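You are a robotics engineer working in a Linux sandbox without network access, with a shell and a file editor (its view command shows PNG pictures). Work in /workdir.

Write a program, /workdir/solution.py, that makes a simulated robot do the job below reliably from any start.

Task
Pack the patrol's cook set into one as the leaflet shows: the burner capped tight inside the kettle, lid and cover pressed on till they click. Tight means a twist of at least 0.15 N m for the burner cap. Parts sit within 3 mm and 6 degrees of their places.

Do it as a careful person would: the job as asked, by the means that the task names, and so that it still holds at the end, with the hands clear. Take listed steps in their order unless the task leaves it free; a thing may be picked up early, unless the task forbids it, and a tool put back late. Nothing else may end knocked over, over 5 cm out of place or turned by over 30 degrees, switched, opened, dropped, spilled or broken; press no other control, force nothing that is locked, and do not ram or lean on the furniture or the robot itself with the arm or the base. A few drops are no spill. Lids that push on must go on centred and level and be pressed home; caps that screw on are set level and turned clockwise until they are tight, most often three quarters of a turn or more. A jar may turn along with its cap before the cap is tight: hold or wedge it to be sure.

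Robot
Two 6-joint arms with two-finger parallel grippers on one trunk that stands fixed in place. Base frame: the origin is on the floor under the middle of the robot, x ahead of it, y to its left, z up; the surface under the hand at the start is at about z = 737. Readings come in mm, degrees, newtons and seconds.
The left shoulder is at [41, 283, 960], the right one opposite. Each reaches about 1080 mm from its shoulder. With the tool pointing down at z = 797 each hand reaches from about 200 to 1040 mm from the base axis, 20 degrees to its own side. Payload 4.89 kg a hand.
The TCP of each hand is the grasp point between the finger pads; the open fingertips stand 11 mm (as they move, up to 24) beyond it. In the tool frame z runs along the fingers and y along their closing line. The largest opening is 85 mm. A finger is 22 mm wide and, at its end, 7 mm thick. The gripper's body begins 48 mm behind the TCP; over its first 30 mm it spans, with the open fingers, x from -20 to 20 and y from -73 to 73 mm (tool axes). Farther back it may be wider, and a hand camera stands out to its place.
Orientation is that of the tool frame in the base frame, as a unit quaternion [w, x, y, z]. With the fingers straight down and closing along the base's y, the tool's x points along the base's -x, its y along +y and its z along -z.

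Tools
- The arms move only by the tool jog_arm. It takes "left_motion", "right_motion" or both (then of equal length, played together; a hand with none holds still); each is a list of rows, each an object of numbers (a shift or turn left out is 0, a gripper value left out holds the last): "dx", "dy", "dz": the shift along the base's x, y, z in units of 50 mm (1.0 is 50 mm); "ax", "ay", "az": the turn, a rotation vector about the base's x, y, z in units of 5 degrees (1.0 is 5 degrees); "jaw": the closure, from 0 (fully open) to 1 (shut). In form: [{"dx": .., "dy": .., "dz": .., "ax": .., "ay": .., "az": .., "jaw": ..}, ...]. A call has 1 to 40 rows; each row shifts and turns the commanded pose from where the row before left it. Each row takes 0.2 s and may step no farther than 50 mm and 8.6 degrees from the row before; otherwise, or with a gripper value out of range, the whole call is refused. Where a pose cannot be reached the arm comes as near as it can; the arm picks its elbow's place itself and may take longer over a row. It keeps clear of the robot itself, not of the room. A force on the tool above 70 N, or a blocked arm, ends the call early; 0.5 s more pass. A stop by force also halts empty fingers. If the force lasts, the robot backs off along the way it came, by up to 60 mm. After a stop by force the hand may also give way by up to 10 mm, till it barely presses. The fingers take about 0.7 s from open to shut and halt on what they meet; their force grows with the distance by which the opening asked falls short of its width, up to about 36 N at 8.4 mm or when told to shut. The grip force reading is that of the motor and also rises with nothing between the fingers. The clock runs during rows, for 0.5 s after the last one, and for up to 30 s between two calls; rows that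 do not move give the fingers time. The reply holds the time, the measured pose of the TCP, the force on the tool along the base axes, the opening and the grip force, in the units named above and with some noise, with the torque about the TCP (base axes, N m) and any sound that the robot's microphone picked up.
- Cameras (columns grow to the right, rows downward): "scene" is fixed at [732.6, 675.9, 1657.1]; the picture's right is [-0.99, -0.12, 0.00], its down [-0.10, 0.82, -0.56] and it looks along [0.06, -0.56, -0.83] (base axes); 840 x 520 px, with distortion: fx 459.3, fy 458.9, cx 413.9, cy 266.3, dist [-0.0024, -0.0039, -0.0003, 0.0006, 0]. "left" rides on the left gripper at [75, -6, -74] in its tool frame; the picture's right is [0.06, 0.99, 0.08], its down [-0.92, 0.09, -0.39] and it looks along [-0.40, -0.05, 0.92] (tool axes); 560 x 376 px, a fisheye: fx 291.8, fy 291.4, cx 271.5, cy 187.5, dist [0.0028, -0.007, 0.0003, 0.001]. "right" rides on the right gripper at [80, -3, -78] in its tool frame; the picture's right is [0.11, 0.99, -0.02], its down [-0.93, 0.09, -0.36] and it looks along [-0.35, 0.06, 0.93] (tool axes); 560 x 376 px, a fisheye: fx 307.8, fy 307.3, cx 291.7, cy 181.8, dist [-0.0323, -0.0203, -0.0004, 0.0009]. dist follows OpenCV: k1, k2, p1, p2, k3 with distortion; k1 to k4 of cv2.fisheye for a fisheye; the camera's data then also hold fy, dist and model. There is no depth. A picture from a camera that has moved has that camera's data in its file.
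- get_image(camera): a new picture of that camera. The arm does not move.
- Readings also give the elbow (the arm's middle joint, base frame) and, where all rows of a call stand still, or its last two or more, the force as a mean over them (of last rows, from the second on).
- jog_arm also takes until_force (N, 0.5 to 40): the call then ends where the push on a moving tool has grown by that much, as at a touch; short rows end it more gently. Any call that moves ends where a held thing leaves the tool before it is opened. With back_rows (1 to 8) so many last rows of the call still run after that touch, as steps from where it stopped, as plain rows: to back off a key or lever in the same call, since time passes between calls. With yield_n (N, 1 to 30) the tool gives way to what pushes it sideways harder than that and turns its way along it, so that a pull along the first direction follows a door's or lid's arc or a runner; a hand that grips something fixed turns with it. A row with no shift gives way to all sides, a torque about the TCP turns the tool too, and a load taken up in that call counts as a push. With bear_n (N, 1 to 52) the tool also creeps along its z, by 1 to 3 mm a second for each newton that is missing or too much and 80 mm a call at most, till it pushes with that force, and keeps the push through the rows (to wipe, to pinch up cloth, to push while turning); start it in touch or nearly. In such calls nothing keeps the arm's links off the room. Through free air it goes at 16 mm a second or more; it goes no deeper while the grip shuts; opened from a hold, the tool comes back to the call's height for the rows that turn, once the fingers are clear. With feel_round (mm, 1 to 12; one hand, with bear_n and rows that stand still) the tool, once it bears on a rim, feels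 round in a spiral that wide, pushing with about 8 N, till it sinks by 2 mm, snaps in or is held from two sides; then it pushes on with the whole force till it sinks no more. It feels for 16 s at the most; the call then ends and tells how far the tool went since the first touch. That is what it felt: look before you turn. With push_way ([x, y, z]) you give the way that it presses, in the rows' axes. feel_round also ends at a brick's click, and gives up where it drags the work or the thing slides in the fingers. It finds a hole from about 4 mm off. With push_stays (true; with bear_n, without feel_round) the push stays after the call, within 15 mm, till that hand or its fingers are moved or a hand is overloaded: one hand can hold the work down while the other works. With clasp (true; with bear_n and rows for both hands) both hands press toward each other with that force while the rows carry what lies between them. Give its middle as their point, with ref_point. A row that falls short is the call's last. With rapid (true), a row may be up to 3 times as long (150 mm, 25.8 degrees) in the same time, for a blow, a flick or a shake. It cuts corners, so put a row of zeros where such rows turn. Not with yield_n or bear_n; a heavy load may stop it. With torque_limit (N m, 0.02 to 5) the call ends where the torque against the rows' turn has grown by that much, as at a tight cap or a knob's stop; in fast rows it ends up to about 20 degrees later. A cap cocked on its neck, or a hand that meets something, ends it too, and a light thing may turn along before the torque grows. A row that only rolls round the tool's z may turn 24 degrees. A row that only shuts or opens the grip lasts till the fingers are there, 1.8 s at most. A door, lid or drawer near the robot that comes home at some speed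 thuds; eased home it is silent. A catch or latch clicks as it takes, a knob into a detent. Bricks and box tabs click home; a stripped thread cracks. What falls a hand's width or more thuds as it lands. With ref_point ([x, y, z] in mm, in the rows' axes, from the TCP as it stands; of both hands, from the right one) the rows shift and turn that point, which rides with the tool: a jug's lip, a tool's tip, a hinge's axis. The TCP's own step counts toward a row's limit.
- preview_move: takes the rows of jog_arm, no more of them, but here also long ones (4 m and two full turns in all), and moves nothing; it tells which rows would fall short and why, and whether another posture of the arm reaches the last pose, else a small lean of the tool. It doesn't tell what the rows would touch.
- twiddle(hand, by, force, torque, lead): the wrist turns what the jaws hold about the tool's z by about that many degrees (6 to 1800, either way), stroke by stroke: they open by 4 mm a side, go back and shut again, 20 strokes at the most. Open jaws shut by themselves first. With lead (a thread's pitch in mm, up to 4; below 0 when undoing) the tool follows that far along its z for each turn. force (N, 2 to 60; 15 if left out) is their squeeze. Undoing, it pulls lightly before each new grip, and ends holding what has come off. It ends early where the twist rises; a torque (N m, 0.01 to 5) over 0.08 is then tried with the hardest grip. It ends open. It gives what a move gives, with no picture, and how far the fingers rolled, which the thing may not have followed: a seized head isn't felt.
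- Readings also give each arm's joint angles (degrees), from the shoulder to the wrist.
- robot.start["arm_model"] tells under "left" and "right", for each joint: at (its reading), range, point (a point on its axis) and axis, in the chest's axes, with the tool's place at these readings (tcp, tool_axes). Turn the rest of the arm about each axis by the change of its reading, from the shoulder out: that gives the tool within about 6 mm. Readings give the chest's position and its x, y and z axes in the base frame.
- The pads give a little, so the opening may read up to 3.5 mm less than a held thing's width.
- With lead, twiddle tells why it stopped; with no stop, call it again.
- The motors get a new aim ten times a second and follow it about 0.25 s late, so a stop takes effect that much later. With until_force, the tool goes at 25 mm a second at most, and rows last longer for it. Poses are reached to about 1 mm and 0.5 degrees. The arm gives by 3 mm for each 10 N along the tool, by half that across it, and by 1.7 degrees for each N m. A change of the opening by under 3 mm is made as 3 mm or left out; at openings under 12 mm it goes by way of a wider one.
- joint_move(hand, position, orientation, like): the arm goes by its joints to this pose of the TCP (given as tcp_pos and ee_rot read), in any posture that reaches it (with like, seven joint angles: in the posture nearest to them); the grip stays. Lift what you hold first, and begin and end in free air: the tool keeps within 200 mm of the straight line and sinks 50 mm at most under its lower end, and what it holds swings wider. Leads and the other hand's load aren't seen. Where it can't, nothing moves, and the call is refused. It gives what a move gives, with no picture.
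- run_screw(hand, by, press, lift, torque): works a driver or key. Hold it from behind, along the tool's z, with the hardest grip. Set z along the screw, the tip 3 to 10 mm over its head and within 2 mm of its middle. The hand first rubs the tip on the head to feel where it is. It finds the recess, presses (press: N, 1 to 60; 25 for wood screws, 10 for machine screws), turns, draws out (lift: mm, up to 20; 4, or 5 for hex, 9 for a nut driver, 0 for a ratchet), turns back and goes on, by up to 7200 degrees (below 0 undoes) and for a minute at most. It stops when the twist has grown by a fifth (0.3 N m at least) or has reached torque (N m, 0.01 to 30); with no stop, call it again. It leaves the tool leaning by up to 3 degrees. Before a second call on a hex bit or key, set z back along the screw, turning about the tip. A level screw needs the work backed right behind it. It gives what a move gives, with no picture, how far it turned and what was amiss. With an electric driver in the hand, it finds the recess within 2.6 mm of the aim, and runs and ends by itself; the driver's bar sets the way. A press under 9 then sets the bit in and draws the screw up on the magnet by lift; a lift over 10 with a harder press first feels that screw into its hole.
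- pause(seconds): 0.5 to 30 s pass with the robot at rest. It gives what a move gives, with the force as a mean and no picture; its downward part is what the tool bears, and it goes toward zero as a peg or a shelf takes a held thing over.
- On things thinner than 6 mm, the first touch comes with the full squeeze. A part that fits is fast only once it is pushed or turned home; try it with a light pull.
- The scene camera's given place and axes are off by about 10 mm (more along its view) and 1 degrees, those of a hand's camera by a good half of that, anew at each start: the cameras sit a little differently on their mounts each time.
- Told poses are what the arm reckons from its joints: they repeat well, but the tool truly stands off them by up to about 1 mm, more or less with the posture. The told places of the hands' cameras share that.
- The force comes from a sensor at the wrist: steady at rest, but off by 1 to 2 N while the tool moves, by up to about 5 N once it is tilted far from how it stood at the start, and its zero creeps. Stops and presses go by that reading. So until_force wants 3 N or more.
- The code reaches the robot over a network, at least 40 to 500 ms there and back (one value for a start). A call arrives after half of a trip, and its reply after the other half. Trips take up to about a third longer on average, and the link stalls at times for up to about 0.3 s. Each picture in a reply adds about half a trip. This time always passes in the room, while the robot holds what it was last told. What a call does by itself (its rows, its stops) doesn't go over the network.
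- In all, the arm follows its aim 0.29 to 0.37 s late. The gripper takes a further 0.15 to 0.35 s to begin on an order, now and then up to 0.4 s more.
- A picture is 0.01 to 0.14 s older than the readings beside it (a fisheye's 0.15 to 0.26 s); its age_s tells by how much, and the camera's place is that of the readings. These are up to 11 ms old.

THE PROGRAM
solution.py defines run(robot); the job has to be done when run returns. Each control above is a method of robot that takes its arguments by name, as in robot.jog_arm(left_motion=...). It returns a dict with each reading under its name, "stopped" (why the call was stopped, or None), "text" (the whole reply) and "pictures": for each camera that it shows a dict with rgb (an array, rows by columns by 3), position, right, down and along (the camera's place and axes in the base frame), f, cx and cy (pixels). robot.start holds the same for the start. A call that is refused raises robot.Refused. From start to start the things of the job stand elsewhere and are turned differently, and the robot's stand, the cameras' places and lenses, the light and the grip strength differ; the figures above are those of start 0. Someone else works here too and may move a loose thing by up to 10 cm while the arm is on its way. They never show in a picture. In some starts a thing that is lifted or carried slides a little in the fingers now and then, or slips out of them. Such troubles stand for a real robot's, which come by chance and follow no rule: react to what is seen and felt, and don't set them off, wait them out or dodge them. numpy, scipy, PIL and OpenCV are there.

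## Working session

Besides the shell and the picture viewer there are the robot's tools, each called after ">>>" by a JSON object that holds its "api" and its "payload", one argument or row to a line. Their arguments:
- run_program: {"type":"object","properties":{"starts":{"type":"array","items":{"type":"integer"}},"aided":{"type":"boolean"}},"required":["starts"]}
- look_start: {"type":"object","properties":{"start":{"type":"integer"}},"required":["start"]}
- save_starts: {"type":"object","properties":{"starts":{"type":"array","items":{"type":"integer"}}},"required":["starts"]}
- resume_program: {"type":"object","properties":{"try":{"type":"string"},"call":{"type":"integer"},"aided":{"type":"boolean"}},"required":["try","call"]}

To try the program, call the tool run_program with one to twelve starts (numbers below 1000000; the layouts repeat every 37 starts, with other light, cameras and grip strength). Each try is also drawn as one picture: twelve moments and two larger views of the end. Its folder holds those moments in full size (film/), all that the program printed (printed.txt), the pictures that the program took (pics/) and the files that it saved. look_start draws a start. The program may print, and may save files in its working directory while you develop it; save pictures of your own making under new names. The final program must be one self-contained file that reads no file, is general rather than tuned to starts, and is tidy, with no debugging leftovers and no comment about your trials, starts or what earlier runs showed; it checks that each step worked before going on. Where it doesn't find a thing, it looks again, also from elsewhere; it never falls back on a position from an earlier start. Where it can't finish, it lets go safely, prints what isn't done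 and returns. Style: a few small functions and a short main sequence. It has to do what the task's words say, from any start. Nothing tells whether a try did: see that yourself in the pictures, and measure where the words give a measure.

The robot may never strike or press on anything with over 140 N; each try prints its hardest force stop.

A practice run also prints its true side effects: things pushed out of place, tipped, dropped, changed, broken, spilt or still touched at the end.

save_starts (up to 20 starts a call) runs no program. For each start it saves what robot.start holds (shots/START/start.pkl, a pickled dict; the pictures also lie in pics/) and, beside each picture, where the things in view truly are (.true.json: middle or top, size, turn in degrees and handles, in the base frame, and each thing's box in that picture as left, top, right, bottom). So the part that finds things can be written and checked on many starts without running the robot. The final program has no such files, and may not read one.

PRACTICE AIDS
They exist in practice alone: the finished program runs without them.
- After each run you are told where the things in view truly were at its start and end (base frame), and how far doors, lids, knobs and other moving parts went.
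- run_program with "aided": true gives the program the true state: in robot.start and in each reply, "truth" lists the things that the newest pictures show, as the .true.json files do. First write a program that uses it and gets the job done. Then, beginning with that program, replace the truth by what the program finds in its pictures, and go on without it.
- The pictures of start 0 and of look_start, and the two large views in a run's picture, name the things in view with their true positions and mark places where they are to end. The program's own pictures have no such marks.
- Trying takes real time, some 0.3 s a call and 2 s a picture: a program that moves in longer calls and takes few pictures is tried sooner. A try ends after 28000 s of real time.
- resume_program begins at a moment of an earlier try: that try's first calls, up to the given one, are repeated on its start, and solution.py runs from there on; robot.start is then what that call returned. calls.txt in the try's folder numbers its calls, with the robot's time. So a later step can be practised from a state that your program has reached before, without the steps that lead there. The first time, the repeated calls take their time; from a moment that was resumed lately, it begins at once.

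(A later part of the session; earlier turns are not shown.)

```bash
cd /workdir && sed -n 850,1242p cand.py; cat exp/big.py; cat exp/queue.json
```

```text
    spot = spot_for(grasp.arm)
    bench.check_way(grasp.arm, part.foot, spot)
    bench.confirm(grasp.arm, part)
    transfer(bench, grasp, spot)


def set_aside(bench, part, twist=0):
    """Sets the part down on a free, handy place of the table, where it can be gripped upright."""
    relocate(bench, part, twist, lambda arm: free_spot(bench, part, arm, bench.parts[part.host].foot))


def draw_nearer(bench, part):
    """Slides a part that is too far off to be gripped, with the fingertips on the near edge of its top."""
    arm, (radius, height, _) = bench.nearest_arm(part), max(part.rims)
    nearer = np.r_[-unit(arm.heading(part.foot)), 0, 0, 0, 0]
    fingers = Grasp(arm, replace(part, height=height, width=0), depth=0, twist=160 * arm.sign, side=0, lean=42)
    edge = fingers.pose(part.foot) + (radius - 12) * nearer
    if arm.stretch(edge) > REACH + 3:
        raise Hopeless(f'the {part.name} is out of reach')
    bench.go(arm, edge + 25 * UP, gap=0)
    arm.feel(edge - 10 * UP, slowly=25)
    arm.push(arm.read('ft_force')[2] + 3)
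    arm.play([arm.aim + 45 * nearer], step=3)
    arm.move(arm.aim + 25 * UP, step=4)
    bench.look_round()


def work_place(bench):
    """A place for the stand that both hands reach, and the parts that stand in its way there."""
    stand, *others = bench.parts.values()
    spots = np.vstack([stand.foot[:2], bench.spots(stand.radius)])
    gaps = bench.room(spots, but=[stand]) - stand.radius
    far = np.max([apart(spots, arm.base) for arm in bench.arms], 0)
    cost = ((gaps < 12) @ [100 + part.radius for part in others] + 1.5 * np.clip(35 - gaps, 0, 23).sum(1)
            + np.maximum(far - 820, 0) + 50 * np.maximum(far - 865, 0) + .1 * apart(spots, stand.foot))
    cost[1:] += 60
    return np.r_[spots[cost.argmin()], bench.z], np.array(others)[gaps[cost.argmin()] < 12]


def bring_stand_near(bench):
    """Clears the work place and sets the stand there."""
    def step(twist):
        spot, in_the_way = work_place(bench)
        for part in in_the_way:
            relocate(bench, part, twist, lambda arm: free_spot(bench, part, arm, spot))
        if apart(spot, stand.foot) > 0:
            relocate(bench, stand, twist, lambda arm: spot)
        return True

    stand = bench.parts['stand']
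    persist(bench, stand, step)


# ---------------------------------------------------------------- large parts that have fallen

def locate_tilted(bench, views, part, near, tilt):
    """How the part lies (its foot and its tilt) if it is near here and tilted about so; and the score of that."""
    def best_in_plane(lie, span, step):
        grid = grid_between([-span - part.radius] * 2, [span + part.radius] * 2, step)
        feet = lie[:3] + grid.reshape(-1, 2) @ tilt_by(lie[3:]).as_matrix().T[:2]
        sunk = (apart(feet, stand.foot) < stand.radius / 2) & (feet[:, 2] < bench.z + part.seat + 2 * part.drop - 6)
        score = match([view.seen_from(lie) for view in views], shape, grid).ravel() * ~sunk
        return np.r_[feet[score.argmax()], lie[3:]], score.max()

    stand, shape = bench.parts['stand'], replace(part, rings=part.rims, foot=np.zeros(3))
    planes = [np.r_[near[:2], bench.z + height, tilt] for height in range(-20, 130, 8)]
    guess, _ = max((best_in_plane(plane, 100, 3.) for plane in planes), key=lambda found: found[1])
    lie = fit(views, part.rims, lambda view, lie: view.seen_from(lie).project(outline(part.rims)),
              guess, [15] * 5, (6, 5, 4, 4, 3, 3, 3, 2, 2, 2, 1.5, 1.5, 1, 1))
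    return lie, best_in_plane(lie, 5, 1.)[1]


def recover(bench, part, near, place):
    """Looks for a part that slipped near here on its way to a place; takes it off another that it has landed on."""
    def step(twist):
        with suppress(Hopeless):
            return bench.look_round()
        views = list(bench.views_over(arm, near, 230))
        part.foot = place.copy()
        if locate(views, part, 8)[1] > 1.5 * SEEN:
            return True
        tilts = [tilt for tilt in grid_between((-48, -48), (49, 49), 12).reshape(-1, 2) if np.hypot(*tilt) < 55]
        lie, score = max((locate_tilted(bench, views, part, near, tilt) for tilt in tilts), key=lambda found: found[1])
        if score < 1.3 * SEEN:
            raise Hopeless(f'the {part.name} was not found right side up after its fall')
        part.foot = lie[:3]
        if (spot := free_spot(bench, part, arm, place)) is None:
            raise Hopeless(f'there is no room to set the {part.name} down')
        perched = replace(part, depth=part.deep, drop=0)
        transfer(bench, choose_grasp(bench, [arm], perched, part.deep, twist, tuple(lie[3:])), spot)

    arm = bench.working
    persist(bench, part, step)


# ---------------------------------------------------------------- small parts that have fallen

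class Pivot(Grasp):
    """A hold on the part's very middle, about which the hand can swing."""

    def pose(self, foot):
        turn = [self.arm.heading(foot) + self.twist, self.lean, 0]
        pad = attitude(turn).apply([0, 0, fingertip(self.part.width) - self.depth])
        return np.r_[foot + [0, 0, self.part.height / 2] - pad, turn]

    def swing(self, foot, start, end):
        self.arm.move(*[self._replace(lean=lean).pose(foot) for lean in np.linspace(start, end, 7)])


def find_fallen(bench, views, part, grid):
    """Notes where the part is; returns the direction of its axis if it lies on its side, else None."""
    toppled = [*match_lying(views, part, grid), .75 * match(views, part.disc, grid)] * (bench.inside(grid) > -5)
    scores = [*toppled, match(views, part, grid)] * (bench.room(grid, but=[part]).min(-1) > 5)
    if scores.max() < SEEN:
        raise Trouble('it was not seen after its fall')
    kind, row, column = np.unravel_index(scores.argmax(), scores.shape)
    bench.note(part, grid[row, column])
    return AXES[kind] if kind < len(AXES) else None


def top_is_up(view, part):
    """Tells the part's faces apart by how smooth a band inside its rim looks."""
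    band = outline([(share * part.radius, part.height + 1, 0) for share in (.76, .81, .86)])
    shades = view.sample(view.project(band + part.foot)).sum(2)
    roughness = np.median(np.abs(np.gradient(shades)).mean((0, 1))) / (shades.mean() + 30)
    return SMOOTH_TOP[part.name] == (roughness < .035)


def turning_place(bench, grasp, part):
    """The roomiest place to turn the part, and the hold there: leaning sideways keeps the wrist high."""
    def leeway(place):
        spot, turning = place
        if not (turning.reaches(spot) and 480 < apart(spot, grasp.arm.base) < 850):
            return 0
        wrist = spot[:2] + 220 * unit(turning.pose(spot)[3])
        return min(bench.room(spot, but=[part]).min() - 60, bench.inside(spot[:2]) - 60, bench.inside(wrist) + 20,
                   *(clearance(bench, turning._replace(lean=lean), spot) for lean in (-30, 60)))

    best = max(((np.r_[spot, bench.z], grasp._replace(twist=twist, lean=60))
                for spot in bench.spots(70)[::3] for twist in (-95, 95)), key=leeway)
    if leeway(best) < 6:
        raise Hopeless(f'there is no room to turn the {part.name} over')
    return best


def choose_pivot(bench, part, axis):
    """A hold across the part; else one by its faces, which serves to get it away from a neighbour."""
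    diameter = 2 * part.radius
    if axis is None:
        holds = [(replace(part, width=diameter), yaw, -30) for yaw in range(0, 360, 10)]
    else:
        across, faces = (replace(part, width=width, height=diameter) for width in (diameter, part.height))
        holds = [(across, axis + yaw, -30) for yaw in (0, 180)]
        holds += [(faces, axis + yaw, lean) for yaw in (-90, 90) for lean in (0, 25, -25)]
    grasps = [Pivot(arm, shape, 5, (yaw - arm.heading(part.foot) + 180) % 360 - 180, 0, lean)
              for shape, yaw, lean in holds for arm in bench.arms]
    gaps = {grasp: gap for grasp in grasps if abs(grasp.twist) < 165 and grasp.reaches(part.foot)
            and (gap := clearance(bench, grasp, part.foot)) > 1}
    if not gaps:
        raise Hopeless(f'no hand can get at the fallen {part.name}')
    return max(gaps, key=lambda grasp: (grasp.part.width, min(gaps[grasp], 12),
                                        -grasp.arm.stretch(grasp.pose(part.foot))))


def tip_over(bench, part, axis):
    """Gives the part a quarter turn, or two if it stands on its head."""
    grasp = choose_pivot(bench, part, axis)
    arm, (spot, turning) = grasp.arm, turning_place(bench, grasp, part)
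    bench.go(arm, grasp.pose(part.foot) + 40 * UP, gap=grasp.part.width + 16)
    arm.feel(grasp.pose(part.foot))
    for _ in range(2 if axis is None else 1):
        arm.open_to(0)
        if not grasp.holds():
            raise Trouble('the fingers did not close on it')
        carry(bench, turning._replace(lean=0), spot, margin=25)
        turning.swing(spot + [0, 0, 29], 0, 60)
        arm.feel(turning.pose(spot - [0, 0, 25]), slowly=1)
        arm.open_to(grasp.part.width + 10)
        turning.swing(turning.foot() + [0, 0, 1], 60, -30)


def set_upright(bench, part):
    """Finds a part that has fallen, and tips it over till it stands as it should."""
    def step(twist):
        find_fallen(bench, bench.look_round(but=part, first_yaw=twist / 2), part, bench.GRID)
        view = bench.close_view(bench.nearest_arm(part), part)
        axis = find_fallen(bench, [view], part, grid_between(part.foot - 50, part.foot + 50, 1.))
        if axis is None and top_is_up(view, part):
            return True
        tip_over(bench, part, axis)

    part.foot[2] = bench.z
    persist(bench, part, step)


def retrieve(bench, part):
    """Looks for a part that has slipped. Unless it fell upright into its seat, it is righted on the table."""
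    def step(twist):
        view = bench.close_view(bench.working, kettle)
        bench.note(kettle, locate([view], replace(kettle, rings=kettle.rims), 8)[0])
        part.foot = np.r_[kettle.foot[:2], bench.z + part.seat + part.drop]
        part.foot[:2], score = locate([view], part.disc, 34)
        off_centre = apart(part.foot, kettle.foot)
        if part.host == 'kettle' and score > CLEARLY_SEEN and off_centre > 4:
            inward = bench.working.twist_along(part.foot, kettle.foot)
            return drag(bench, replace(part.disc, width=0), (kettle.foot - part.foot)[:2], inward)
        if score > SEEN and off_centre < 13 and (height := felt_height(bench, part.disc)) > -2:
            if height < 2 and top_is_up(view, part):
                return True
            set_aside(bench, part.disc, twist)
        set_upright(bench, part)
        return True

    kettle = bench.parts['kettle']
    if kettle in bench.stack:
        persist(bench, part, step)
    else:
        set_upright(bench, part)


# ---------------------------------------------------------------- packing

def lay_fingers_on(bench, part, twist=0):
    """Sets the fingertips on the part's top; returns how far the part stands above its seat."""
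    arm, gap = bench.working, part.width - 24 if part.width > 35 else 0
    bench.confirm(arm, part)
    top = bench.z + part.seat + part.height
    pose = np.r_[part.foot[:2], top + fingertip(gap), arm.heading(part.foot) + twist, 0, 0]
    bench.go(arm, pose + 14 * UP, gap)
    arm.settle(pose + 14 * UP)
    height = arm.feel(pose - 9 * UP, slowly=16) - 9
    part.foot[2] = bench.z + part.seat + height
    return height


def lift_off(arm):
    arm.push(0)
    arm.play([arm.aim + 8 * UP], step=4)


def drag(bench, part, shift, twist=0):
    """Slides a part in the kettle under a light push of the fingertips."""
    arm = bench.working
    lay_fingers_on(bench, part, twist)
    arm.push(arm.read('ft_force')[2] + 2)
    arm.play([arm.aim + np.r_[shift, 0, 0, 0, 0]], step=1)
    lift_off(arm)
    bench.note(part, part.foot[:2] + shift)


def felt_height(bench, part):
    """How far a part stands above its seat after a few light taps, which settle one that has barely caught."""
    for twist in (0, 60, -60):
        height = lay_fingers_on(bench, part, twist)
        lift_off(bench.working)
        if height < 2:
            break
    return height


def sits_home(bench, part):
    """Whether a part that came down by its own weight has sunk into its seat."""
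    return not part.wall and bench.nested(part) and abs(felt_height(bench, part)) < 2


def screw_tight(bench, cap):
    """Turns the cap clockwise under the fingertips; their push keeps the burner from turning along."""
    def resists(force, torque, angle, step):
        """One stroke; tells whether the twist grew by this torque."""
        heights.append(lay_fingers_on(bench, cap, twist=angle / 2))
        arm.push(force)
        stopped = arm.play([arm.aim - [0, 0, angle / 180, angle, 0, 0]], step, rest=0, torque_limit=torque)
        lift_off(arm)
        return 'torque' in str(stopped)

    arm, heights = bench.working, []
    for force, torque in ((52, .26), (52, .21), (58, .21), (63, .19)):
        for _ in range(3):
            if resists(force=22, torque=.07, angle=319, step=8):
                break
        if resists(force, torque, angle=79, step=4) and heights[-1] < heights[0] - 2:
            return
    raise Hopeless('the cap would not screw down tight')


def press_home(bench, lid):
    """Presses on the knob, harder and harder, till it clicks; else takes it off again."""
    def clicked():
        return any(sound in arm.heard for arm in bench.arms for sound in ('snap', 'click'))

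    if lay_fingers_on(bench, lid) > 3:
        raise Trouble('it lies cocked')
    for force in range(10, 61, 5):
        bench.working.push(force)
        if clicked():
            break
    lift_off(bench.working)
    if not clicked():
        set_aside(bench, lid)
        raise Trouble('it did not click')


def pack(bench, name, prepare=None, fasten=None):
    """Brings the part to the middle of its host and fastens it; before each try, what it will hide is prepared."""
    def step(twist):
        if apart(bench.nearest_arm(part).base, part.foot) > GRIP_RANGE:
            return draw_nearer(bench, part)
        if not sits_home(bench, part):
            grasp = choose_grasp(bench, bench.arms, part, part.depth, twist)
            if grasp.lean or (bench.nested(part) and not part.wall):   # too far off, or cocked on its seat
                return set_aside(bench, part, twist)
            if not bench.nested(part):
                bench.check_way(grasp.arm, part.foot, host.foot)
                if prepare:
                    prepare(bench)
                bench.confirm(grasp.arm, host)
            bench.confirm(grasp.arm, part)
            transfer(bench, grasp, np.r_[host.foot[:2], bench.z + part.seat])
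            if part.drop and not part.wall:
                return sits_home(bench, part)
        if fasten:
            fasten(bench, part)
        bench.confirm(bench.working, part)
        return True

    part = bench.parts[name]
    host = bench.parts[part.host]
    for arm in bench.arms:
        arm.heard = ''
    persist(bench, part, step)
    bench.stack.append(part)


def centre_in_kettle(bench):
    """Checks that the part packed last sits in the middle of the kettle, and slides it there if it doesn't."""
    def step(_):
        bench.confirm(bench.working, kettle, part)
        if apart(kettle.foot, part.foot) < next(allowances):
            return True
        drag(bench, part, (kettle.foot - part.foot)[:2])

    kettle, part, allowances = bench.parts['kettle'], bench.stack[-1], iter(ALLOWANCES)
    persist(bench, part, step)


def push_in(bench, arm, part, leave):
    """Pushes a billy by its rim, or the lid by its knob, with the side of the shut fingers toward the middle."""
    middle, radius = bench.parts['stand'].foot, part.radius if part.wall else part.width / 2
    turn = [arm.heading(middle) + arm.twist_along(part.foot, middle), 15, 0]
    inward, flank = np.r_[unit(turn[0]), 0, 0, 0, 0], attitude(turn).apply([-10.4, 0, fingertip(0) - 4.5])
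    end = np.r_[middle - flank, turn] + (part.seat + part.height) * UP - (radius + leave) * inward
    ready = end - (apart(middle, part.foot) + 4) * inward
    bench.go(arm, ready + 10 * UP, gap=0)
    arm.settle(ready + 10 * UP)
    arm.move(ready, end, step=1.5, until_force=12)
    bench.note(part, middle[:2] - leave * inward[:2])


def centre_pots(bench):
    """Checks that the pots packed so far sit in the middle of the stand, and pushes those in that don't."""
    def step(_):
        arm, allowance = bench.nearest_arm(stand), next(allowances)
        bench.measure(list(bench.views_over(arm, stand.foot, 130)), [stand, *pots])
        if all(apart(pot.foot, stand.foot) < allowance for pot in pots):
            return True
        for pot in pots:
            if apart(pot.foot, stand.foot) >= allowance:
                push_in(bench, arm, pot, leave=allowance - ALLOWANCES[0])   # pots that slide as one share the error

    stand, *pots = (part for part in bench.stack if part.name in ('stand', *BILLIES, 'lid'))
    allowances = iter(ALLOWANCES)
    persist(bench, pots[-1], step)


def run(robot):
    bench = Bench(robot)
    try:
        bench.survey()
        bring_stand_near(bench)
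        for name in BILLIES:
            pack(bench, name)
            centre_pots(bench)
        for name in ('kettle', 'burner', 'flame ring'):
            pack(bench, name)
        pack(bench, 'cap', fasten=screw_tight)
        pack(bench, 'simmer ring', prepare=centre_in_kettle)
        pack(bench, 'lid', prepare=centre_in_kettle, fasten=press_home)
        pack(bench, 'cover', prepare=centre_pots, fasten=press_home)
    except (Trouble, Hopeless, robot.Refused) as reason:
        left = [name for name, part in bench.parts.items() if part not in bench.stack]
        print(f'Stopped: {reason}. Not packed: {", ".join(left)}.')
        let_go(bench.working, 22)
    bench.park()
import sys,json,pickle
sys.path.insert(0,'/workdir')
import dev, numpy as np
def take():
    Q=json.load(open('/workdir/exp/queue.json')); C=Q.pop(0); json.dump(Q,open('/workdir/exp/queue.json','w')); return C
def body(m,px):
    C=take(); print(C); names=[p.name for p in m.cook_set()]; k=names.index(C['part'])
    b=dev.restore(m,px,C['run'],C['call'],k); real=m.carry; p=b.parts[C['part']]; state={'n':0}
    def tell(tag):
        t=px.T[p.name]; kk=px.T[C.get('onto','stand')]; print(tag,'seen' if p.name in px.pics[-1]['seen'] else 'UNSEEN',np.subtract(t['centre'][:2],kk['centre'][:2]),'tilt',t['tilt'],'z',np.round(np.subtract(t['foot_top_z'],b.z)),'support',kk['centre'],kk['tilt'],f'#{px.n}')
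    def carry(bench,g,foot,margin=15):
        if state['n'] or foot[2]<=b.z+1: return real(bench,g,foot,margin)
        state['n']=1; a=g.arm; jog=px.jog_arm
        if 'onto' in C: foot=b.parts[C['onto']].foot
        def staged(**kw):
            rows=kw[a.side+'_motion']; at=a.pose[:2]+(g.foot()-a.aim[:3])[:2]+np.cumsum([[r.get('dx',0)*50,r.get('dy',0)*50] for r in rows],0)
            i=int(np.argmin(abs(m.apart(at,foot)-C['d'])))
            if i==39 and m.apart(at,foot)[i]>C['d']+15: return jog(**kw)
            rows[i]['jaw']=1-max(g.part.width+8,13)/85; kw[a.side+'_motion']=(rows[:i+C.get('on',1)]+[{'dx':0}]*4)[:40]
            print('opened at',m.apart(at,foot)[i].round()); r=jog(**kw); r['stopped']='staged'; return r
        px.jog_arm=staged
        try: real(bench,g,foot+np.r_[C.get('aside',[0,0]),0],margin)
        except m.Trouble: pass
        del px.jog_arm; a.aim=a.pose
        if C.get('only'):
            near=g.foot(); V=[]; a.move(a.aim+30*m.UP)
            for yaw in a.heading(near)+np.arange(-135,136,90):
                b.go(a,np.r_[near[:2],b.z+220,yaw,0,0]); V.append((a.look().picture,a.camera_error))
            pickle.dump(dict(views=V,near=near,z=b.z,scale=b.parts['stand'].radius/82.8,part=p.name,truth=px.T,k=k),open('fall.pkl','wb'))
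            tell('fell'); raise SystemExit
        a.look(); tell('fell'); raise m.Trouble('staged')
    m.carry=carry
    try:
        m.pack(b,p.name,prepare=lambda b: state['n'] and {'lid':m.centre_in_kettle,'cover':m.centre_pots}.get(p.name,id)(b),fasten=m.press_home if p.name in('lid','cover') else None)
        if p.name in m.BILLIES: m.centre_pots(b)
    except SystemExit: return
    except (m.Trouble,m.Hopeless) as e: print('FAILED',e); m.let_go(b.working,22)
    b.close_view(b.working,b.parts['stand']); tell('end'); b.park()
def run(robot): dev.run(robot,'/workdir/cand.py',body=body)
[]
```

```bash
cd /workdir && cat t_tilt.py && (timeout 300 python t_tilt.py 0 > /tmp/t0.txt 2>&1 & timeout 300 python t_tilt.py 1 > /tmp/t1.txt 2>&1; wait); cat /tmp/t0.txt /tmp/t1.txt
```

```text
import pickle,glob,sys,time,numpy as np,cand as m
np.set_printoptions(precision=1,suppress=True)
class Rb: start=pickle.load(open('shots/0/start.pkl','rb'))
for f in sorted(glob.glob('runs/1[12]*/fall.pkl'))[int(sys.argv[1])::2]:
    if len(sys.argv)>2 and f[5:8] not in sys.argv[2:]: continue
    D=pickle.load(open(f,'rb')); b=m.Bench(Rb); b.z=D['z']; T=D['truth']
    for q in b.parts.values(): q.resize(D['scale']); q.foot=np.r_[T[q.name]['centre'][:2],max(T[q.name]['foot_top_z'][0],b.z)]
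    p=b.parts[D['part']]; t=T[p.name]; V=[m.View(*v) for v in D['views']]; t0=time.time()
    p.foot=np.r_[b.parts[p.host].foot[:2],b.z+p.seat]; out=f'seated score {m.locate(V,p,8)[1]:.2f}\n'
    A=[m.locate_tilted(b,V,p,D['near'],t) for t in m.grid_between((-48,-48),(49,49),12).reshape(-1,2) if np.hypot(*t)<55]
    last=[]
    for lie,s in sorted(A,key=lambda a:-a[1]):
        if any(abs(l-lie).max()<8 for l in last) or len(last)>1: continue
        last.append(lie); mid=lie[:3]+m.tilt_by(lie[3:]).apply([0,0,p.height/2]); n=sum(abs(l-lie).max()<4 for l,_ in A)
        out+=f"{f[5:8]} {p.name} err {mid-t['centre']} tilt {np.hypot(*lie[3:]):.1f} true {t['tilt']} foot z {lie[2]-D['z']:.1f} score {s:.2f} hits {n} {time.time()-t0:.0f}s\n"
    p.foot=last[0][:3]
    for a in b.arms:
        try: g=m.choose_grasp(b,[a],m.replace(p,depth=p.deep,drop=0),p.deep,0,tuple(last[0][3:])); out+=f'   {a.side} {g[2:6]} {g.pose(p.foot)} gap {m.clearance(b,g,p.foot):.0f}\n'
        except m.Trouble as e: out+=f'   {a.side} {e}\n'
    print(out,flush=True)
seated score 0.29
113 small billy err [ 2.4  0.8 -1.3] tilt 45.0 true 46 foot z 40.1 score 0.29 hits 2 69s
113 small billy err [  45.7 -104.6  -17.6] tilt 21.8 true 46 foot z 17.4 score 0.19 hits 1 69s
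   left (15.655309488923235, 0, -1, 0) [616.  -59.9 849.2 -18.4 -35.1 -30.1] gap 33
   right (15.655309488923235, 0, -1, 0) [662.8 -56.8 867.2  21.9  -4.6 -44.8] gap 40

seated score 0.18
115 small billy err [-0.6 -1.7 -1.9] tilt 29.5 true 30 foot z 42.7 score 0.39 hits 6 68s
115 small billy err [-2.3  5.6 -8. ] tilt 10.1 true 30 foot z 33.4 score 0.29 hits 1 68s
   left (15.655309488923235, 130, 1, 18) [ 645.4 -165.9  848.8   98.9  -10.3    8.4] gap 62
   right (15.655309488923235, 0, -1, 0) [ 716.7 -208.   807.5   15.4    5.5   29. ] gap 43

seated score 0.81
117 kettle err [ 0.2 -1.   1.6] tilt 0.1 true 0 foot z 15.5 score 0.80 hits 26 60s
117 kettle err [-1.3 -3.3  3.4] tilt 12.7 true 0 foot z 18.0 score 0.55 hits 1 60s
   left (8.80611158751932, 0, 1, 0) [ 725.7 -105.9  825.6  -32.3    0.     0.1] gap 40
   right (8.80611158751932, 0, -1, 0) [ 711.6 -186.   825.4   12.4   -0.1    0.1] gap 52

seated score 0.42
119 lid err [ 0.7  0.1 -0.7] tilt 6.2 true 8 foot z 57.6 score 0.90 hits 42 40s
119 lid err [-0.7  2.  -1. ] tilt 10.2 true 8 foot z 57.4 score 0.65 hits 1 40s
   left (10.763025273634724, -110, -1, 0) [ 704.7  -29.6  828.6 -135.4   -2.2    5.8] gap 11
   right (10.763025273634724, 20, -1, 0) [704.7 -29.6 828.6  40.7   1.8  -5.9] gap 11

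seated score 0.25
121 lid err [0.6 0.4 0.3] tilt 0.1 true 0 foot z 72.5 score 0.88 hits 38 40s
121 lid err [ 0.3 -1.4 -0.1] tilt 11.7 true 0 foot z 72.4 score 0.69 hits 2 40s
   left (10.763025273634724, -60, -1, 0) [ 701.5 -107.6  843.7  -90.2    0.     0.1] gap 11
   right (10.763025273634724, -60, -1, 0) [ 701.5 -107.6  843.7  -44.8   -0.     0.1] gap 11

seated score 0.14
114 small billy err [-1.1 -0.8 -1.3] tilt 1.4 true 0 foot z 59.6 score 0.39 hits 7 69s
114 small billy err [ -0.8 -12.7 -18.4] tilt 21.5 true 0 foot z 44.5 score 0.28 hits 1 69s
   left (15.655309488923235, 0, 1, 0) [710.6 -50.2 864.  -30.7  -0.5   1.3] gap 31
   right (15.655309488923235, 0, -1, 0) [ 696.3 -162.7  862.1   16.1   -1.3    0.5] gap 41

seated score 0.13
116 kettle err [  9.5 270.2  36.4] tilt 30.5 true 180 foot z 39.3 score 0.31 hits 1 63s
116 kettle err [  7.3 277.3  31. ] tilt 24.7 true 180 foot z 32.5 score 0.30 hits 1 63s
   left (8.80611158751932, 130, 1, 18) [ 692.3 -137.   863.2  107.7   18.5   32.1] gap 51
   right (8.80611158751932, 0, -1, 0) [ 738.8 -177.5  839.5   12.4   30.5   -0.5] gap 55

seated score 0.82
118 kettle err [-0.3 -0.6  1.5] tilt 0.4 true 0 foot z 15.3 score 0.80 hits 26 59s
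118 kettle err [ 1.  -6.8 -0.1] tilt 14.6 true 0 foot z 14.8 score 0.48 hits 1 59s
   left (8.80611158751932, 0, 1, 0) [ 725.4 -105.5  825.2  -32.3    0.4   -0.1] gap 40
   right (8.80611158751932, 0, -1, 0) [ 711.4 -185.6  825.1   12.4    0.3    0.2] gap 52

seated score 0.41
120 lid err [ 0.7 -1.7  0.2] tilt 41.3 true 43 foot z 27.1 score 0.59 hits 4 42s
120 lid err [ 0.9  1.6 -4.2] tilt 8.9 true 43 foot z 20.2 score 0.50 hits 4 42s
   left (10.763025273634724, 40, -1, 0) [681.6 -16.5 789.7  13.1   1.4 -41.3] gap 8
   right (10.763025273634724, -10, -1, 0) [681.6 -16.5 789.7  11.1  -0.4 -41.3] gap 9

seated score -0.69
122 cover err [ 0.3 -0.5  0.9] tilt 25.5 true 26 foot z 36.0 score 0.58 hits 13 65s
122 cover err [  3.7 -22.4  -2.6] tilt 41.2 true 26 foot z 38.0 score 0.48 hits 1 65s
   left (18.590680018096343, -80, -1, 0) [ 762.5    0.4  842.8 -102.7  -25.    -5. ] gap 52
   right (18.590680018096343, -130, -1, 10) [ 763.4    2.7  843.4 -110.   -15.4   -1.9] gap 60
```

```bash
cd /workdir && sed -i 's/if locate(views, part, 8)\[1\] > 1.5 \* SEEN:/if locate(views, part, 8)[1] > 2 * SEEN:/; s/if score < 1.3 \* SEEN:/if score < SEEN:/' cand.py && grep -n "SEEN" cand.py | sed -n 1,30p && cat dev.py | head -90
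```

```text
23:SEEN = .25          # match score from which a part counts as found ...
24:CLEARLY_SEEN = .6   # ... and from which a single circle does
499:            if scores[best].max() < SEEN:
637:            if score < (SEEN / 2 if self.nested(part) else SEEN):
653:            if loose and apart(way, part.foot).min() < part.radius + 220 and locate([view], part, 8)[1] < SEEN:
701:        if score < SEEN / 2 or apart(place, part.foot) > 3.5:
929:        if locate(views, part, 8)[1] > 2 * SEEN:
933:        if score < SEEN:
963:    if scores.max() < SEEN:
1053:        if part.host == 'kettle' and score > CLEARLY_SEEN and off_centre > 4:
1056:        if score > SEEN and off_centre < 13 and (height := felt_height(bench, part.disc)) > -2:
"""Development harness: runs a program file with logging."""
import importlib.util, json, time, traceback, functools, inspect, shutil
import numpy as np
np.set_printoptions(precision=2,suppress=True,linewidth=200)
FULL={'cooker stand':'stand','camp kettle':'kettle','spirit burner':'burner','burner cap':'cap','camp kettle lid':'lid','cooker cover':'cover','cook set leaflet':'leaflet'}
def load(path):
    shutil.copy(path,'main_used.py')
    spec=importlib.util.spec_from_file_location('prog','main_used.py'); m=importlib.util.module_from_spec(spec)
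    import sys; sys.modules['prog']=m; spec.loader.exec_module(m); return m
class Proxy:
    def __init__(s,robot):
        s.r=robot; s.start=robot.start; s.Refused=robot.Refused; s.n=0; s.t=robot.start.get('time',0); s.T={}; s.depth=0; s.pics=[]; s.moves=[]
        s.f=open('trace.txt','w',buffering=1); s.take(robot.start); s.last=robot.start; s.ctx=[]
    def take(s,g):
        seen={FULL.get(t['name'],t['name']):t for t in g.get('truth') or []}; s.T.update(seen); return seen
    def log(s,*a): print('  '*s.depth+' '.join(str(x) for x in a),file=s.f)
    def jog_arm(s,**k):
        s.n+=1; side='left' if 'left_motion' in k else 'right'; rows=k[side+'_motion']
        g=s.r.jog_arm(**k); s.t=g['time']; s.last=g
        s.moves.append(dict(call=s.n,side=side,rows=[[r.get(a,0) for a in('dx','dy','dz','ax','ay','az')] for r in rows],tcp=g[side+'_tcp_pos'],rot=g[side+'_ee_rot'],gap=g[side+'_finger_gap'],stopped=g['stopped']))
        tot=np.sum([[r.get(a,0) for a in('dx','dy','dz','ax','ay','az')] for r in rows],0)*[50,50,50,5,5,5]
        jaw=[round(85*(1-r['jaw']),1) for r in rows if 'jaw' in r]
        s.log(f'#{s.n} {s.t:.1f}s',side[0].upper()+('R' if len([1 for a in k if 'motion' in a])>1 else ''),len(rows),tot.round(1).tolist(),jaw or '',{a:b for a,b in k.items() if 'motion' not in a} or '','->',g[side+'_tcp_pos'],'F',g[side+'_ft_force'],'Tz',g[side+'_torque'][2],'gap',g[side+'_finger_gap'],('STOP '+g['stopped'][:90]) if g['stopped'] else '',('HEARD '+str(g.get('heard'))) if g.get('heard') else '')
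        return g
    def get_image(s,camera):
        s.n+=1; g=s.r.get_image(camera=camera); seen=s.take(g)
        s.pics.append(dict(call=s.n,side=camera,ctx=list(s.ctx),truth=dict(s.T),seen=list(seen),tcp=s.last.get(camera+'_tcp_pos'),rot=s.last.get(camera+'_ee_rot'),gap=s.last.get(camera+'_finger_gap'),cal=s.bench and dict(z=s.bench.z,scale=s.bench.parts['stand'].radius/82.8,err=s.bench.arms[camera=='right'].camera_error.tolist(),feet={n:p.foot.tolist() for n,p in s.bench.parts.items()})))
        s.log(f'#{s.n} picture {len(s.pics)}',camera); return g
    def __getattr__(s,name):
        f=getattr(s.r,name)
        def call(**k):
            s.n+=1; g=f(**k); s.log(f'#{s.n}',name,k,g.get('stopped'),g.get('heard')); return g
        return call
def brief(x):
    n=type(x).__name__
    if n=='Part': return f'<{x.name} {np.round(x.foot,1).tolist()}>'
    if n=='Arm': return x.side
    if n in('Bench','View','function'): return ''
    if n in('Grasp','Pivot'): return 'Grasp('+','.join(brief(v) for v in x)+')'
    if isinstance(x,np.ndarray): return str(x.round(2).tolist()) if x.size<10 and x.dtype!=object else f'arr{x.shape}'
    if isinstance(x,(float,np.floating)): return f'{x:.2f}'
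    if isinstance(x,(list,tuple)): return '['+','.join(filter(None,(v.name if type(v).__name__=='Part' else brief(v) for v in x)))+']'
    return str(x)
def trace(px,owner,name,after=None):
    if not hasattr(owner,name): return
    f=getattr(owner,name)
    @functools.wraps(f)
    def g(*a,**k):
        head=name+'('+', '.join(filter(None,[brief(x) for x in a]+[f'{p}={brief(v)}' for p,v in k.items()]))+')'
        px.log('>',head); px.depth+=1; px.ctx.append(head); t=time.process_time()
        try: r=f(*a,**k)
        except BaseException as e:
            px.depth-=1; px.ctx.pop(); px.log('<!',name,type(e).__name__,e); raise
        px.depth-=1; px.ctx.pop(); px.log('<',name,brief(r) if r is not None else '',after(r,*a,**k) if after else '')
        return r
    setattr(owner,name,g)
def attach(robot,path='/workdir/main.py'):
    m=load(path); px=Proxy(robot); px.bench=None
    def err(part,xy):
        t=px.T.get(part.name); return '' if t is None else f'ERR {np.round(xy[:2]-np.array(t["centre"][:2]),1).tolist()} tilt {t["tilt"]} z {t["foot_top_z"]}'
    def state(r,b,*a,**k):
        px.bench=b
        return f'z {b.z:.1f} scale {b.parts["stand"].radius/82.8:.4f} cam {[x.camera_error.round(2).tolist() for x in b.arms]}'+''.join('\n'+'  '*(px.depth+2)+brief(p)+' '+err(p,p.foot) for p in b.parts.values())
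    def stack(r,b,part,*a,**k):
        s0=px.T.get('stand')
        out='STACK '+' '.join(f'{p.name.split()[0]}{np.round(p.foot[:2]-b.stack[0].foot[:2],1).tolist()}' for p in b.stack[1:])
        if s0: out+='\n'+'  '*px.depth+'  TRUE  '+' '.join(f'{p.name.split()[0]}{(np.array(px.T[p.name]["centre"][:2])-s0["centre"][:2]).tolist()}' for p in b.stack[1:] if p.name in px.T)
        return out
    trace(px,m,'locate',lambda r,v,part,*a,**k: err(part,r[0]))
    for n in('calibrate','look_round'): trace(px,m.Bench,n,state)
    for n in('find','touch_table','survey','confirm','close_view','check_way','park'): trace(px,m.Bench,n) if n!='park' else None
    trace(px,m.Bench,'outline_areas',lambda r,b,*a: np.savez('area.npz',*b.areas) or '')
    trace(px,m.Grasp,'seen_slide',lambda r,g,*a,**k: (lambda t: f'true {t["centre"]} tilt {t["tilt"]} z {t["foot_top_z"]}' if t else '')(px.T.get(g.part.name)))
    trace(px,m,'pack',stack); trace(px,m,'centre',stack)
    skip={'locate','pack','centre','row_between','run','unit','apart','grid_between','attitude','angles','outline','fingertip','ring_kernel','match','fit','cook_set','clearance','route','mean_edges','match_lying'}
    for n,f in list(vars(m).items()):
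        if inspect.isfunction(f) and f.__module__=='prog' and n not in skip: trace(px,m,n)
    for k,f in getattr(m,'FASTENERS',{}).items(): m.FASTENERS[k]=getattr(m,f.__name__)
    m.print=lambda *a: (px.log('PRINT',*a),print(f'{px.t:.0f}s #{px.n}',*a))
    return m,px
def run(robot,path='/workdir/main.py',body=None):
    m,px=attach(robot,path); t=time.process_time()
    try: (body or (lambda m,px: m.run(px)))(m,px)
    except BaseException:
        px.log(traceback.format_exc()); print(traceback.format_exc()[-900:])
    json.dump(px.pics,open('log.json','w')); json.dump(px.moves,open('moves.json','w'))
    print(f'END calls {px.n} pictures {len(px.pics)} time {px.t:.0f} cpu {time.process_time()-t:.0f}')
def restore(m,px,run,call,packed):
    L=json.load(open(f'/workdir/runs/{run}/log.json')); L=[l for l in L if l['call']<=call and l['cal']]
    px.start=dict(px.start); px.start['pictures']={k:px.r.get_image(camera=k)['pictures'][k] for k in('left','right')}
```

```bash
cd /workdir && diff -q main.py solution.py; awk 'length>120' cand.py | wc -l; python -c "import cand"
```

```text
0
```

```bash
cd /workdir && cp exp/big.py solution.py && echo '[{"run":"068_start224","call":135,"part":"small billy","d":120}]' > exp/queue.json
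```

```text
(no output)
```

>>> {"api": "resume_program", "payload": {
  "try": "068_start224",
  "call": 135,
  "aided": true
}}

```text
start 224: the program ran to its end; ended at 626 s after 160 calls; force stops 0; side effects: none; picture: runs/125_start224/film.png
truly, at the start (base frame, mm): cooker stand middle [780.0, -187.0, 759.0], turned -113.0 degrees; large billy middle [749.0, -401.0, 761.0], turned -92.0 degrees; medium billy middle [573.0, -368.0, 763.0], turned 66.0 degrees; small billy middle [612.0, 16.0, 765.0], turned -91.0 degrees; camp kettle middle [661.0, -565.0, 765.0], turned -12.0 degrees; spirit burner middle [648.0, -255.0, 748.0], turned 151.0 degrees; flame ring middle [1002.0, 139.0, 744.0], turned -132.0 degrees; simmer ring middle [559.0, -230.0, 743.0], turned 158.0 degrees; burner cap middle [610.0, 175.0, 746.0], turned -37.0 degrees; camp kettle lid middle [733.0, 226.0, 747.0], turned -100.0 degrees; cooker cover middle [782.0, 39.0, 772.0], turned -88.0 degrees
truly, at the end (base frame, mm): cooker stand middle [697.0, -140.0, 759.0], turned -107.0 degrees; large billy middle [697.0, -140.0, 765.0], turned -70.0 degrees; medium billy middle [697.0, -140.0, 771.0], turned 88.0 degrees; small billy middle [697.0, -140.0, 776.0], turned -137.0 degrees; camp kettle middle [661.0, -565.0, 765.0], turned -12.0 degrees; spirit burner middle [648.0, -255.0, 748.0], turned 151.0 degrees; flame ring middle [1002.0, 139.0, 744.0], turned -132.0 degrees; simmer ring middle [559.0, -230.0, 743.0], turned 158.0 degrees; burner cap middle [610.0, 175.0, 746.0], turned -37.0 degrees; camp kettle lid middle [733.0, 226.0, 747.0], turned -100.0 degrees; cooker cover middle [782.0, 39.0, 772.0], turned -88.0 degrees
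{'run': '068_start224', 'call': 135, 'part': 'small billy', 'd': 120}
opened at 123.0
fell seen [-87. 146.] tilt 0 z [-1. 57.] support [697.0, -140.0, 759.0] 0 #24
395s #50 small billy: staged; trying again
478s #81 small billy: it came to rest 38 mm off its height; trying again
end seen [0. 0.] tilt 0 z [10. 69.] support [697.0, -140.0, 759.0] 0 #157
END calls 158 pictures 43 time 626 cpu 22
```

```bash
cd /workdir && cp main.py solution.py && grep -n "PRINT\|> recover\|< recover\|> transfer\|> insert\|seen_slide\|goes_in" runs/125_start224/trace.txt | cut -c1-220 | head -60
```

```text
3209:    > transfer(Grasp(left,<small billy [612.8, 18.4, 736.9]>,12.23,0,1,0,[0,0]), [694.71, -138.65, 748.25])
3779:      > seen_slide(Grasp(left,<small billy [612.8, 18.4, 736.9]>,12.23,0,1,0,[0,0]))
4261:      < seen_slide [0.17, 0.38, 0.66, -0.66, 0.03] true [612.0, 18.0, 765.0] tilt 0 z [736.0, 794.0]
4387:      > recover(<small billy [612.8, 18.4, 736.9]>, [622.22, -35.23, 841.78], [694.71, -138.65, 748.25])
4430:      < recover  
4432:    PRINT small billy: staged; trying again
7643:    > transfer(Grasp(left,<small billy [610.0, 8.8, 736.9]>,12.23,40,1,0,[0,0]), [694.7, -138.97, 748.25])
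8211:      > seen_slide(Grasp(left,<small billy [610.0, 8.8, 736.9]>,12.23,40,1,0,[0,0]))
8693:      < seen_slide [0.24, 0.31, 1.01, -0.48, -0.02] true [610.0, 8.0, 765.0] tilt 0 z [736.0, 794.0]
8801:      > insert(Grasp(left,<small billy [610.0, 8.8, 736.9]>,12.23,40,1,0,[0,0]), [694.7, -138.97, 748.25], [0.24, 0.31, 1.01, -0.48, -0.02])
8802:        > seen_slide(Grasp(left,<small billy [610.0, 8.8, 736.9]>,12.23,40,1,0,[0,0]))
9284:        < seen_slide [0.16, 0.43, 2.03, -0.42, -1.05] true [694.0, -140.0, 870.0] tilt 0 z [840.0, 899.0]
9286:          > seen_slide(Grasp(left,<small billy [610.0, 8.8, 736.9]>,12.23,40,1,0,[0,0]))
9768:          < seen_slide [0.13, 0.48, 1.99, -0.46, -1.07] true [694.0, -140.0, 870.0] tilt 0 z [840.0, 899.0]
9778:        > goes_in(Grasp(left,<small billy [610.0, 8.8, 736.9]>,12.23,40,1,0,[0,0]), [686.46, -77.78, 818.8, 7.68, 0.0, 0.0])
9780:        <! goes_in Trouble it came to rest 38 mm off its height
9892:          > seen_slide(Grasp(left,<small billy [610.0, 8.8, 736.9]>,12.23,40,1,0,[0,0]))
10374:          < seen_slide [0.52, 0.1, 2.14, -0.23, -0.74] true [610.0, 9.0, 901.0] tilt 1 z [871.0, 931.0]
10388:    PRINT small billy: it came to rest 38 mm off its height; trying again
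13598:    > transfer(Grasp(left,<small billy [610.4, 10.6, 736.9]>,12.23,-40,-1,0,[0,0]), [694.81, -138.72, 748.25])
14164:      > seen_slide(Grasp(left,<small billy [610.4, 10.6, 736.9]>,12.23,-40,-1,0,[0,0]))
14646:      < seen_slide [0.03, 0.09, -1.71, -0.25, 2.29] true [611.0, 10.0, 765.0] tilt 0 z [736.0, 794.0]
14754:      > insert(Grasp(left,<small billy [610.4, 10.6, 736.9]>,12.23,-40,-1,0,[0,0]), [694.81, -138.72, 748.25], [0.03, 0.09, -1.71, -0.25, 2.29])
14755:        > seen_slide(Grasp(left,<small billy [610.4, 10.6, 736.9]>,12.23,-40,-1,0,[0,0]))
15237:        < seen_slide [0.04, 0.34, -1.27, -0.31, 2.16] true [695.0, -139.0, 870.0] tilt 0 z [841.0, 900.0]
15239:          > seen_slide(Grasp(left,<small billy [610.4, 10.6, 736.9]>,12.23,-40,-1,0,[0,0]))
15721:          < seen_slide [0.02, 0.33, -1.13, -0.37, 2.21] true [695.0, -139.0, 870.0] tilt 0 z [841.0, 900.0]
15731:        > goes_in(Grasp(left,<small billy [610.4, 10.6, 736.9]>,12.23,-40,-1,0,[0,0]), [636.0, -157.49, 818.39, -72.3, 0.0, 0.0])
15743:        < goes_in True 
```

```bash
cd /workdir && sed -i "s/skip={'locate',/skip={'tilt_by','locate_tilted','locate',/" dev.py && grep -v tilt_by runs/125_start224/trace.txt | grep -n -A14 "goes_in(Grasp(left,<small billy \[610.0" | cut -c1-240
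```

```text
4982:        > goes_in(Grasp(left,<small billy [610.0, 8.8, 736.9]>,12.23,40,1,0,[0,0]), [686.46, -77.78, 818.8, 7.68, 0.0, 0.0])
4983-          #76 458.8s L 39 [0.2, 0.1, -85.5, 0.1, -0.0, -0.0]  {'until_force': 3.5} -> [686.4, -77.4, 863.7] F [0.0, 0.8, -1.0] Tz -0.01 gap 2.7 STOP stopped in row 23 (left hand): the force on the tool changed by as much as was asked; 
4984-        <! goes_in Trouble it came to rest 38 mm off its height
4985-      <! insert Trouble it came to rest 38 mm off its height
4986-      #77 460.3s L 4 [0, 0, 0, 0, 0, 0] [0.0]  -> [686.5, -77.2, 864.0] F [-0.3, 0.3, -1.0] Tz -0.01 gap 2.7  
4987-      > carry(Grasp(left,<small billy [610.0, 8.8, 736.9]>,12.23,40,1,0,[0,0]), [610.02, 8.85, 736.95], 35)
4988-                            [0., 1., 0.],
4989-                            [0., 0., 1.]])) 
4990-                            [ 0.,  1.,  0.],
4991-                            [ 0., -0.,  1.]])) 
4992-                            [0., 1., 0.],
4993-                            [0., 0., 1.]])) 
4994-                            [ 0.,  1.,  0.],
4995-                            [ 0., -0.,  1.]])) 
4996-                            [0., 1., 0.],
```

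```bash
cd /workdir && cp exp/big.py solution.py && echo '[{"run":"068_start224","call":135,"part":"small billy","d":105},{"run":"068_start224","call":135,"part":"small billy","d":30}]' > exp/queue.json
```

```text
(no output)
```

>>> {"api": "resume_program", "payload": {
  "try": "068_start224",
  "call": 135,
  "aided": true
}}

```text
start 224: the program ran to its end; ended at 732 s after 175 calls; force stops 0; side effects: none; picture: runs/126_start224/film.png
truly, at the start (base frame, mm): cooker stand middle [780.0, -187.0, 759.0], turned -113.0 degrees; large billy middle [749.0, -401.0, 761.0], turned -92.0 degrees; medium billy middle [573.0, -368.0, 763.0], turned 66.0 degrees; small billy middle [612.0, 16.0, 765.0], turned -91.0 degrees; camp kettle middle [661.0, -565.0, 765.0], turned -12.0 degrees; spirit burner middle [648.0, -255.0, 748.0], turned 151.0 degrees; flame ring middle [1002.0, 139.0, 744.0], turned -132.0 degrees; simmer ring middle [559.0, -230.0, 743.0], turned 158.0 degrees; burner cap middle [610.0, 175.0, 746.0], turned -37.0 degrees; camp kettle lid middle [733.0, 226.0, 747.0], turned -100.0 degrees; cooker cover middle [782.0, 39.0, 772.0], turned -88.0 degrees
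truly, at the end (base frame, mm): cooker stand middle [697.0, -140.0, 759.0], turned -107.0 degrees; large billy middle [697.0, -140.0, 765.0], turned -70.0 degrees; medium billy middle [698.0, -140.0, 771.0], turned 88.0 degrees; small billy middle [697.0, -139.0, 776.0], turned -156.0 degrees; camp kettle middle [661.0, -565.0, 765.0], turned -12.0 degrees; spirit burner middle [648.0, -255.0, 748.0], turned 151.0 degrees; flame ring middle [1002.0, 139.0, 744.0], turned -132.0 degrees; simmer ring middle [559.0, -230.0, 743.0], turned 158.0 degrees; burner cap middle [610.0, 175.0, 746.0], turned -37.0 degrees; camp kettle lid middle [733.0, 226.0, 747.0], turned -100.0 degrees; cooker cover middle [782.0, 39.0, 772.0], turned -88.0 degrees
{'run': '068_start224', 'call': 135, 'part': 'small billy', 'd': 105}
opened at 104.0
fell seen [-54. 104.] tilt 40 z [-18. 135.] support [697.0, -140.0, 759.0] 0 #17
590s #115 small billy: staged; trying again
end seen [0. 1.] tilt 0 z [10. 69.] support [697.0, -140.0, 759.0] 0 #172
END calls 173 pictures 65 time 732 cpu 155
```

>>> {"api": "resume_program", "payload": {
  "try": "068_start224",
  "call": 135,
  "aided": true
}}

```text
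start 224: the program ran to its end; ended at 2248 s after 713 calls; force stops 0; side effects: none; picture: runs/127_start224/film.png
truly, at the start (base frame, mm): cooker stand middle [780.0, -187.0, 759.0], turned -113.0 degrees; large billy middle [749.0, -401.0, 761.0], turned -92.0 degrees; medium billy middle [573.0, -368.0, 763.0], turned 66.0 degrees; small billy middle [612.0, 16.0, 765.0], turned -91.0 degrees; camp kettle middle [661.0, -565.0, 765.0], turned -12.0 degrees; spirit burner middle [648.0, -255.0, 748.0], turned 151.0 degrees; flame ring middle [1002.0, 139.0, 744.0], turned -132.0 degrees; simmer ring middle [559.0, -230.0, 743.0], turned 158.0 degrees; burner cap middle [610.0, 175.0, 746.0], turned -37.0 degrees; camp kettle lid middle [733.0, 226.0, 747.0], turned -100.0 degrees; cooker cover middle [782.0, 39.0, 772.0], turned -88.0 degrees
truly, at the end (base frame, mm): cooker stand middle [697.0, -140.0, 759.0], turned -107.0 degrees; large billy middle [698.0, -140.0, 765.0], turned -70.0 degrees; medium billy middle [699.0, -140.0, 771.0], turned 88.0 degrees; small billy middle [643.0, -23.0, 792.0], turned -109.0 degrees; camp kettle middle [661.0, -565.0, 765.0], turned -12.0 degrees; spirit burner middle [648.0, -255.0, 748.0], turned 151.0 degrees; flame ring middle [1002.0, 139.0, 744.0], turned -132.0 degrees; simmer ring middle [559.0, -230.0, 743.0], turned 158.0 degrees; burner cap middle [610.0, 175.0, 746.0], turned -37.0 degrees; camp kettle lid middle [733.0, 226.0, 747.0], turned -100.0 degrees; cooker cover middle [786.0, 42.0, 772.0], turned -89.0 degrees
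{'run': '068_start224', 'call': 135, 'part': 'small billy', 'd': 30}
opened at 30.0
fell seen [-42. 104.] tilt 42 z [-21. 142.] support [697.0, -140.0, 759.0] 0 #16
538s #82 small billy: the fingers did not close on it; trying again
735s #157 small billy: the fingers did not close on it; trying again
917s #222 small billy: the fingers met something; trying again
1098s #289 small billy: the fingers did not close on it; trying again
1291s #359 small billy: the fingers did not close on it; trying again
1483s #428 small billy: the fingers did not close on it; trying again
1665s #494 small billy: the fingers met something; trying again
1854s #566 small billy: the fingers did not close on it; trying again
2045s #637 small billy: the fingers did not close on it; trying again
2231s #704 small billy: the fingers did not close on it; trying again
FAILED the small billy would not go to its place
end seen [-54. 117.] tilt 34 z [-19. 130.] support [697.0, -140.0, 759.0] 0 #710
END calls 711 pictures 287 time 2248 cpu 1297
```

```bash
cd /workdir && cp main.py solution.py
```

```text
(no output)
```

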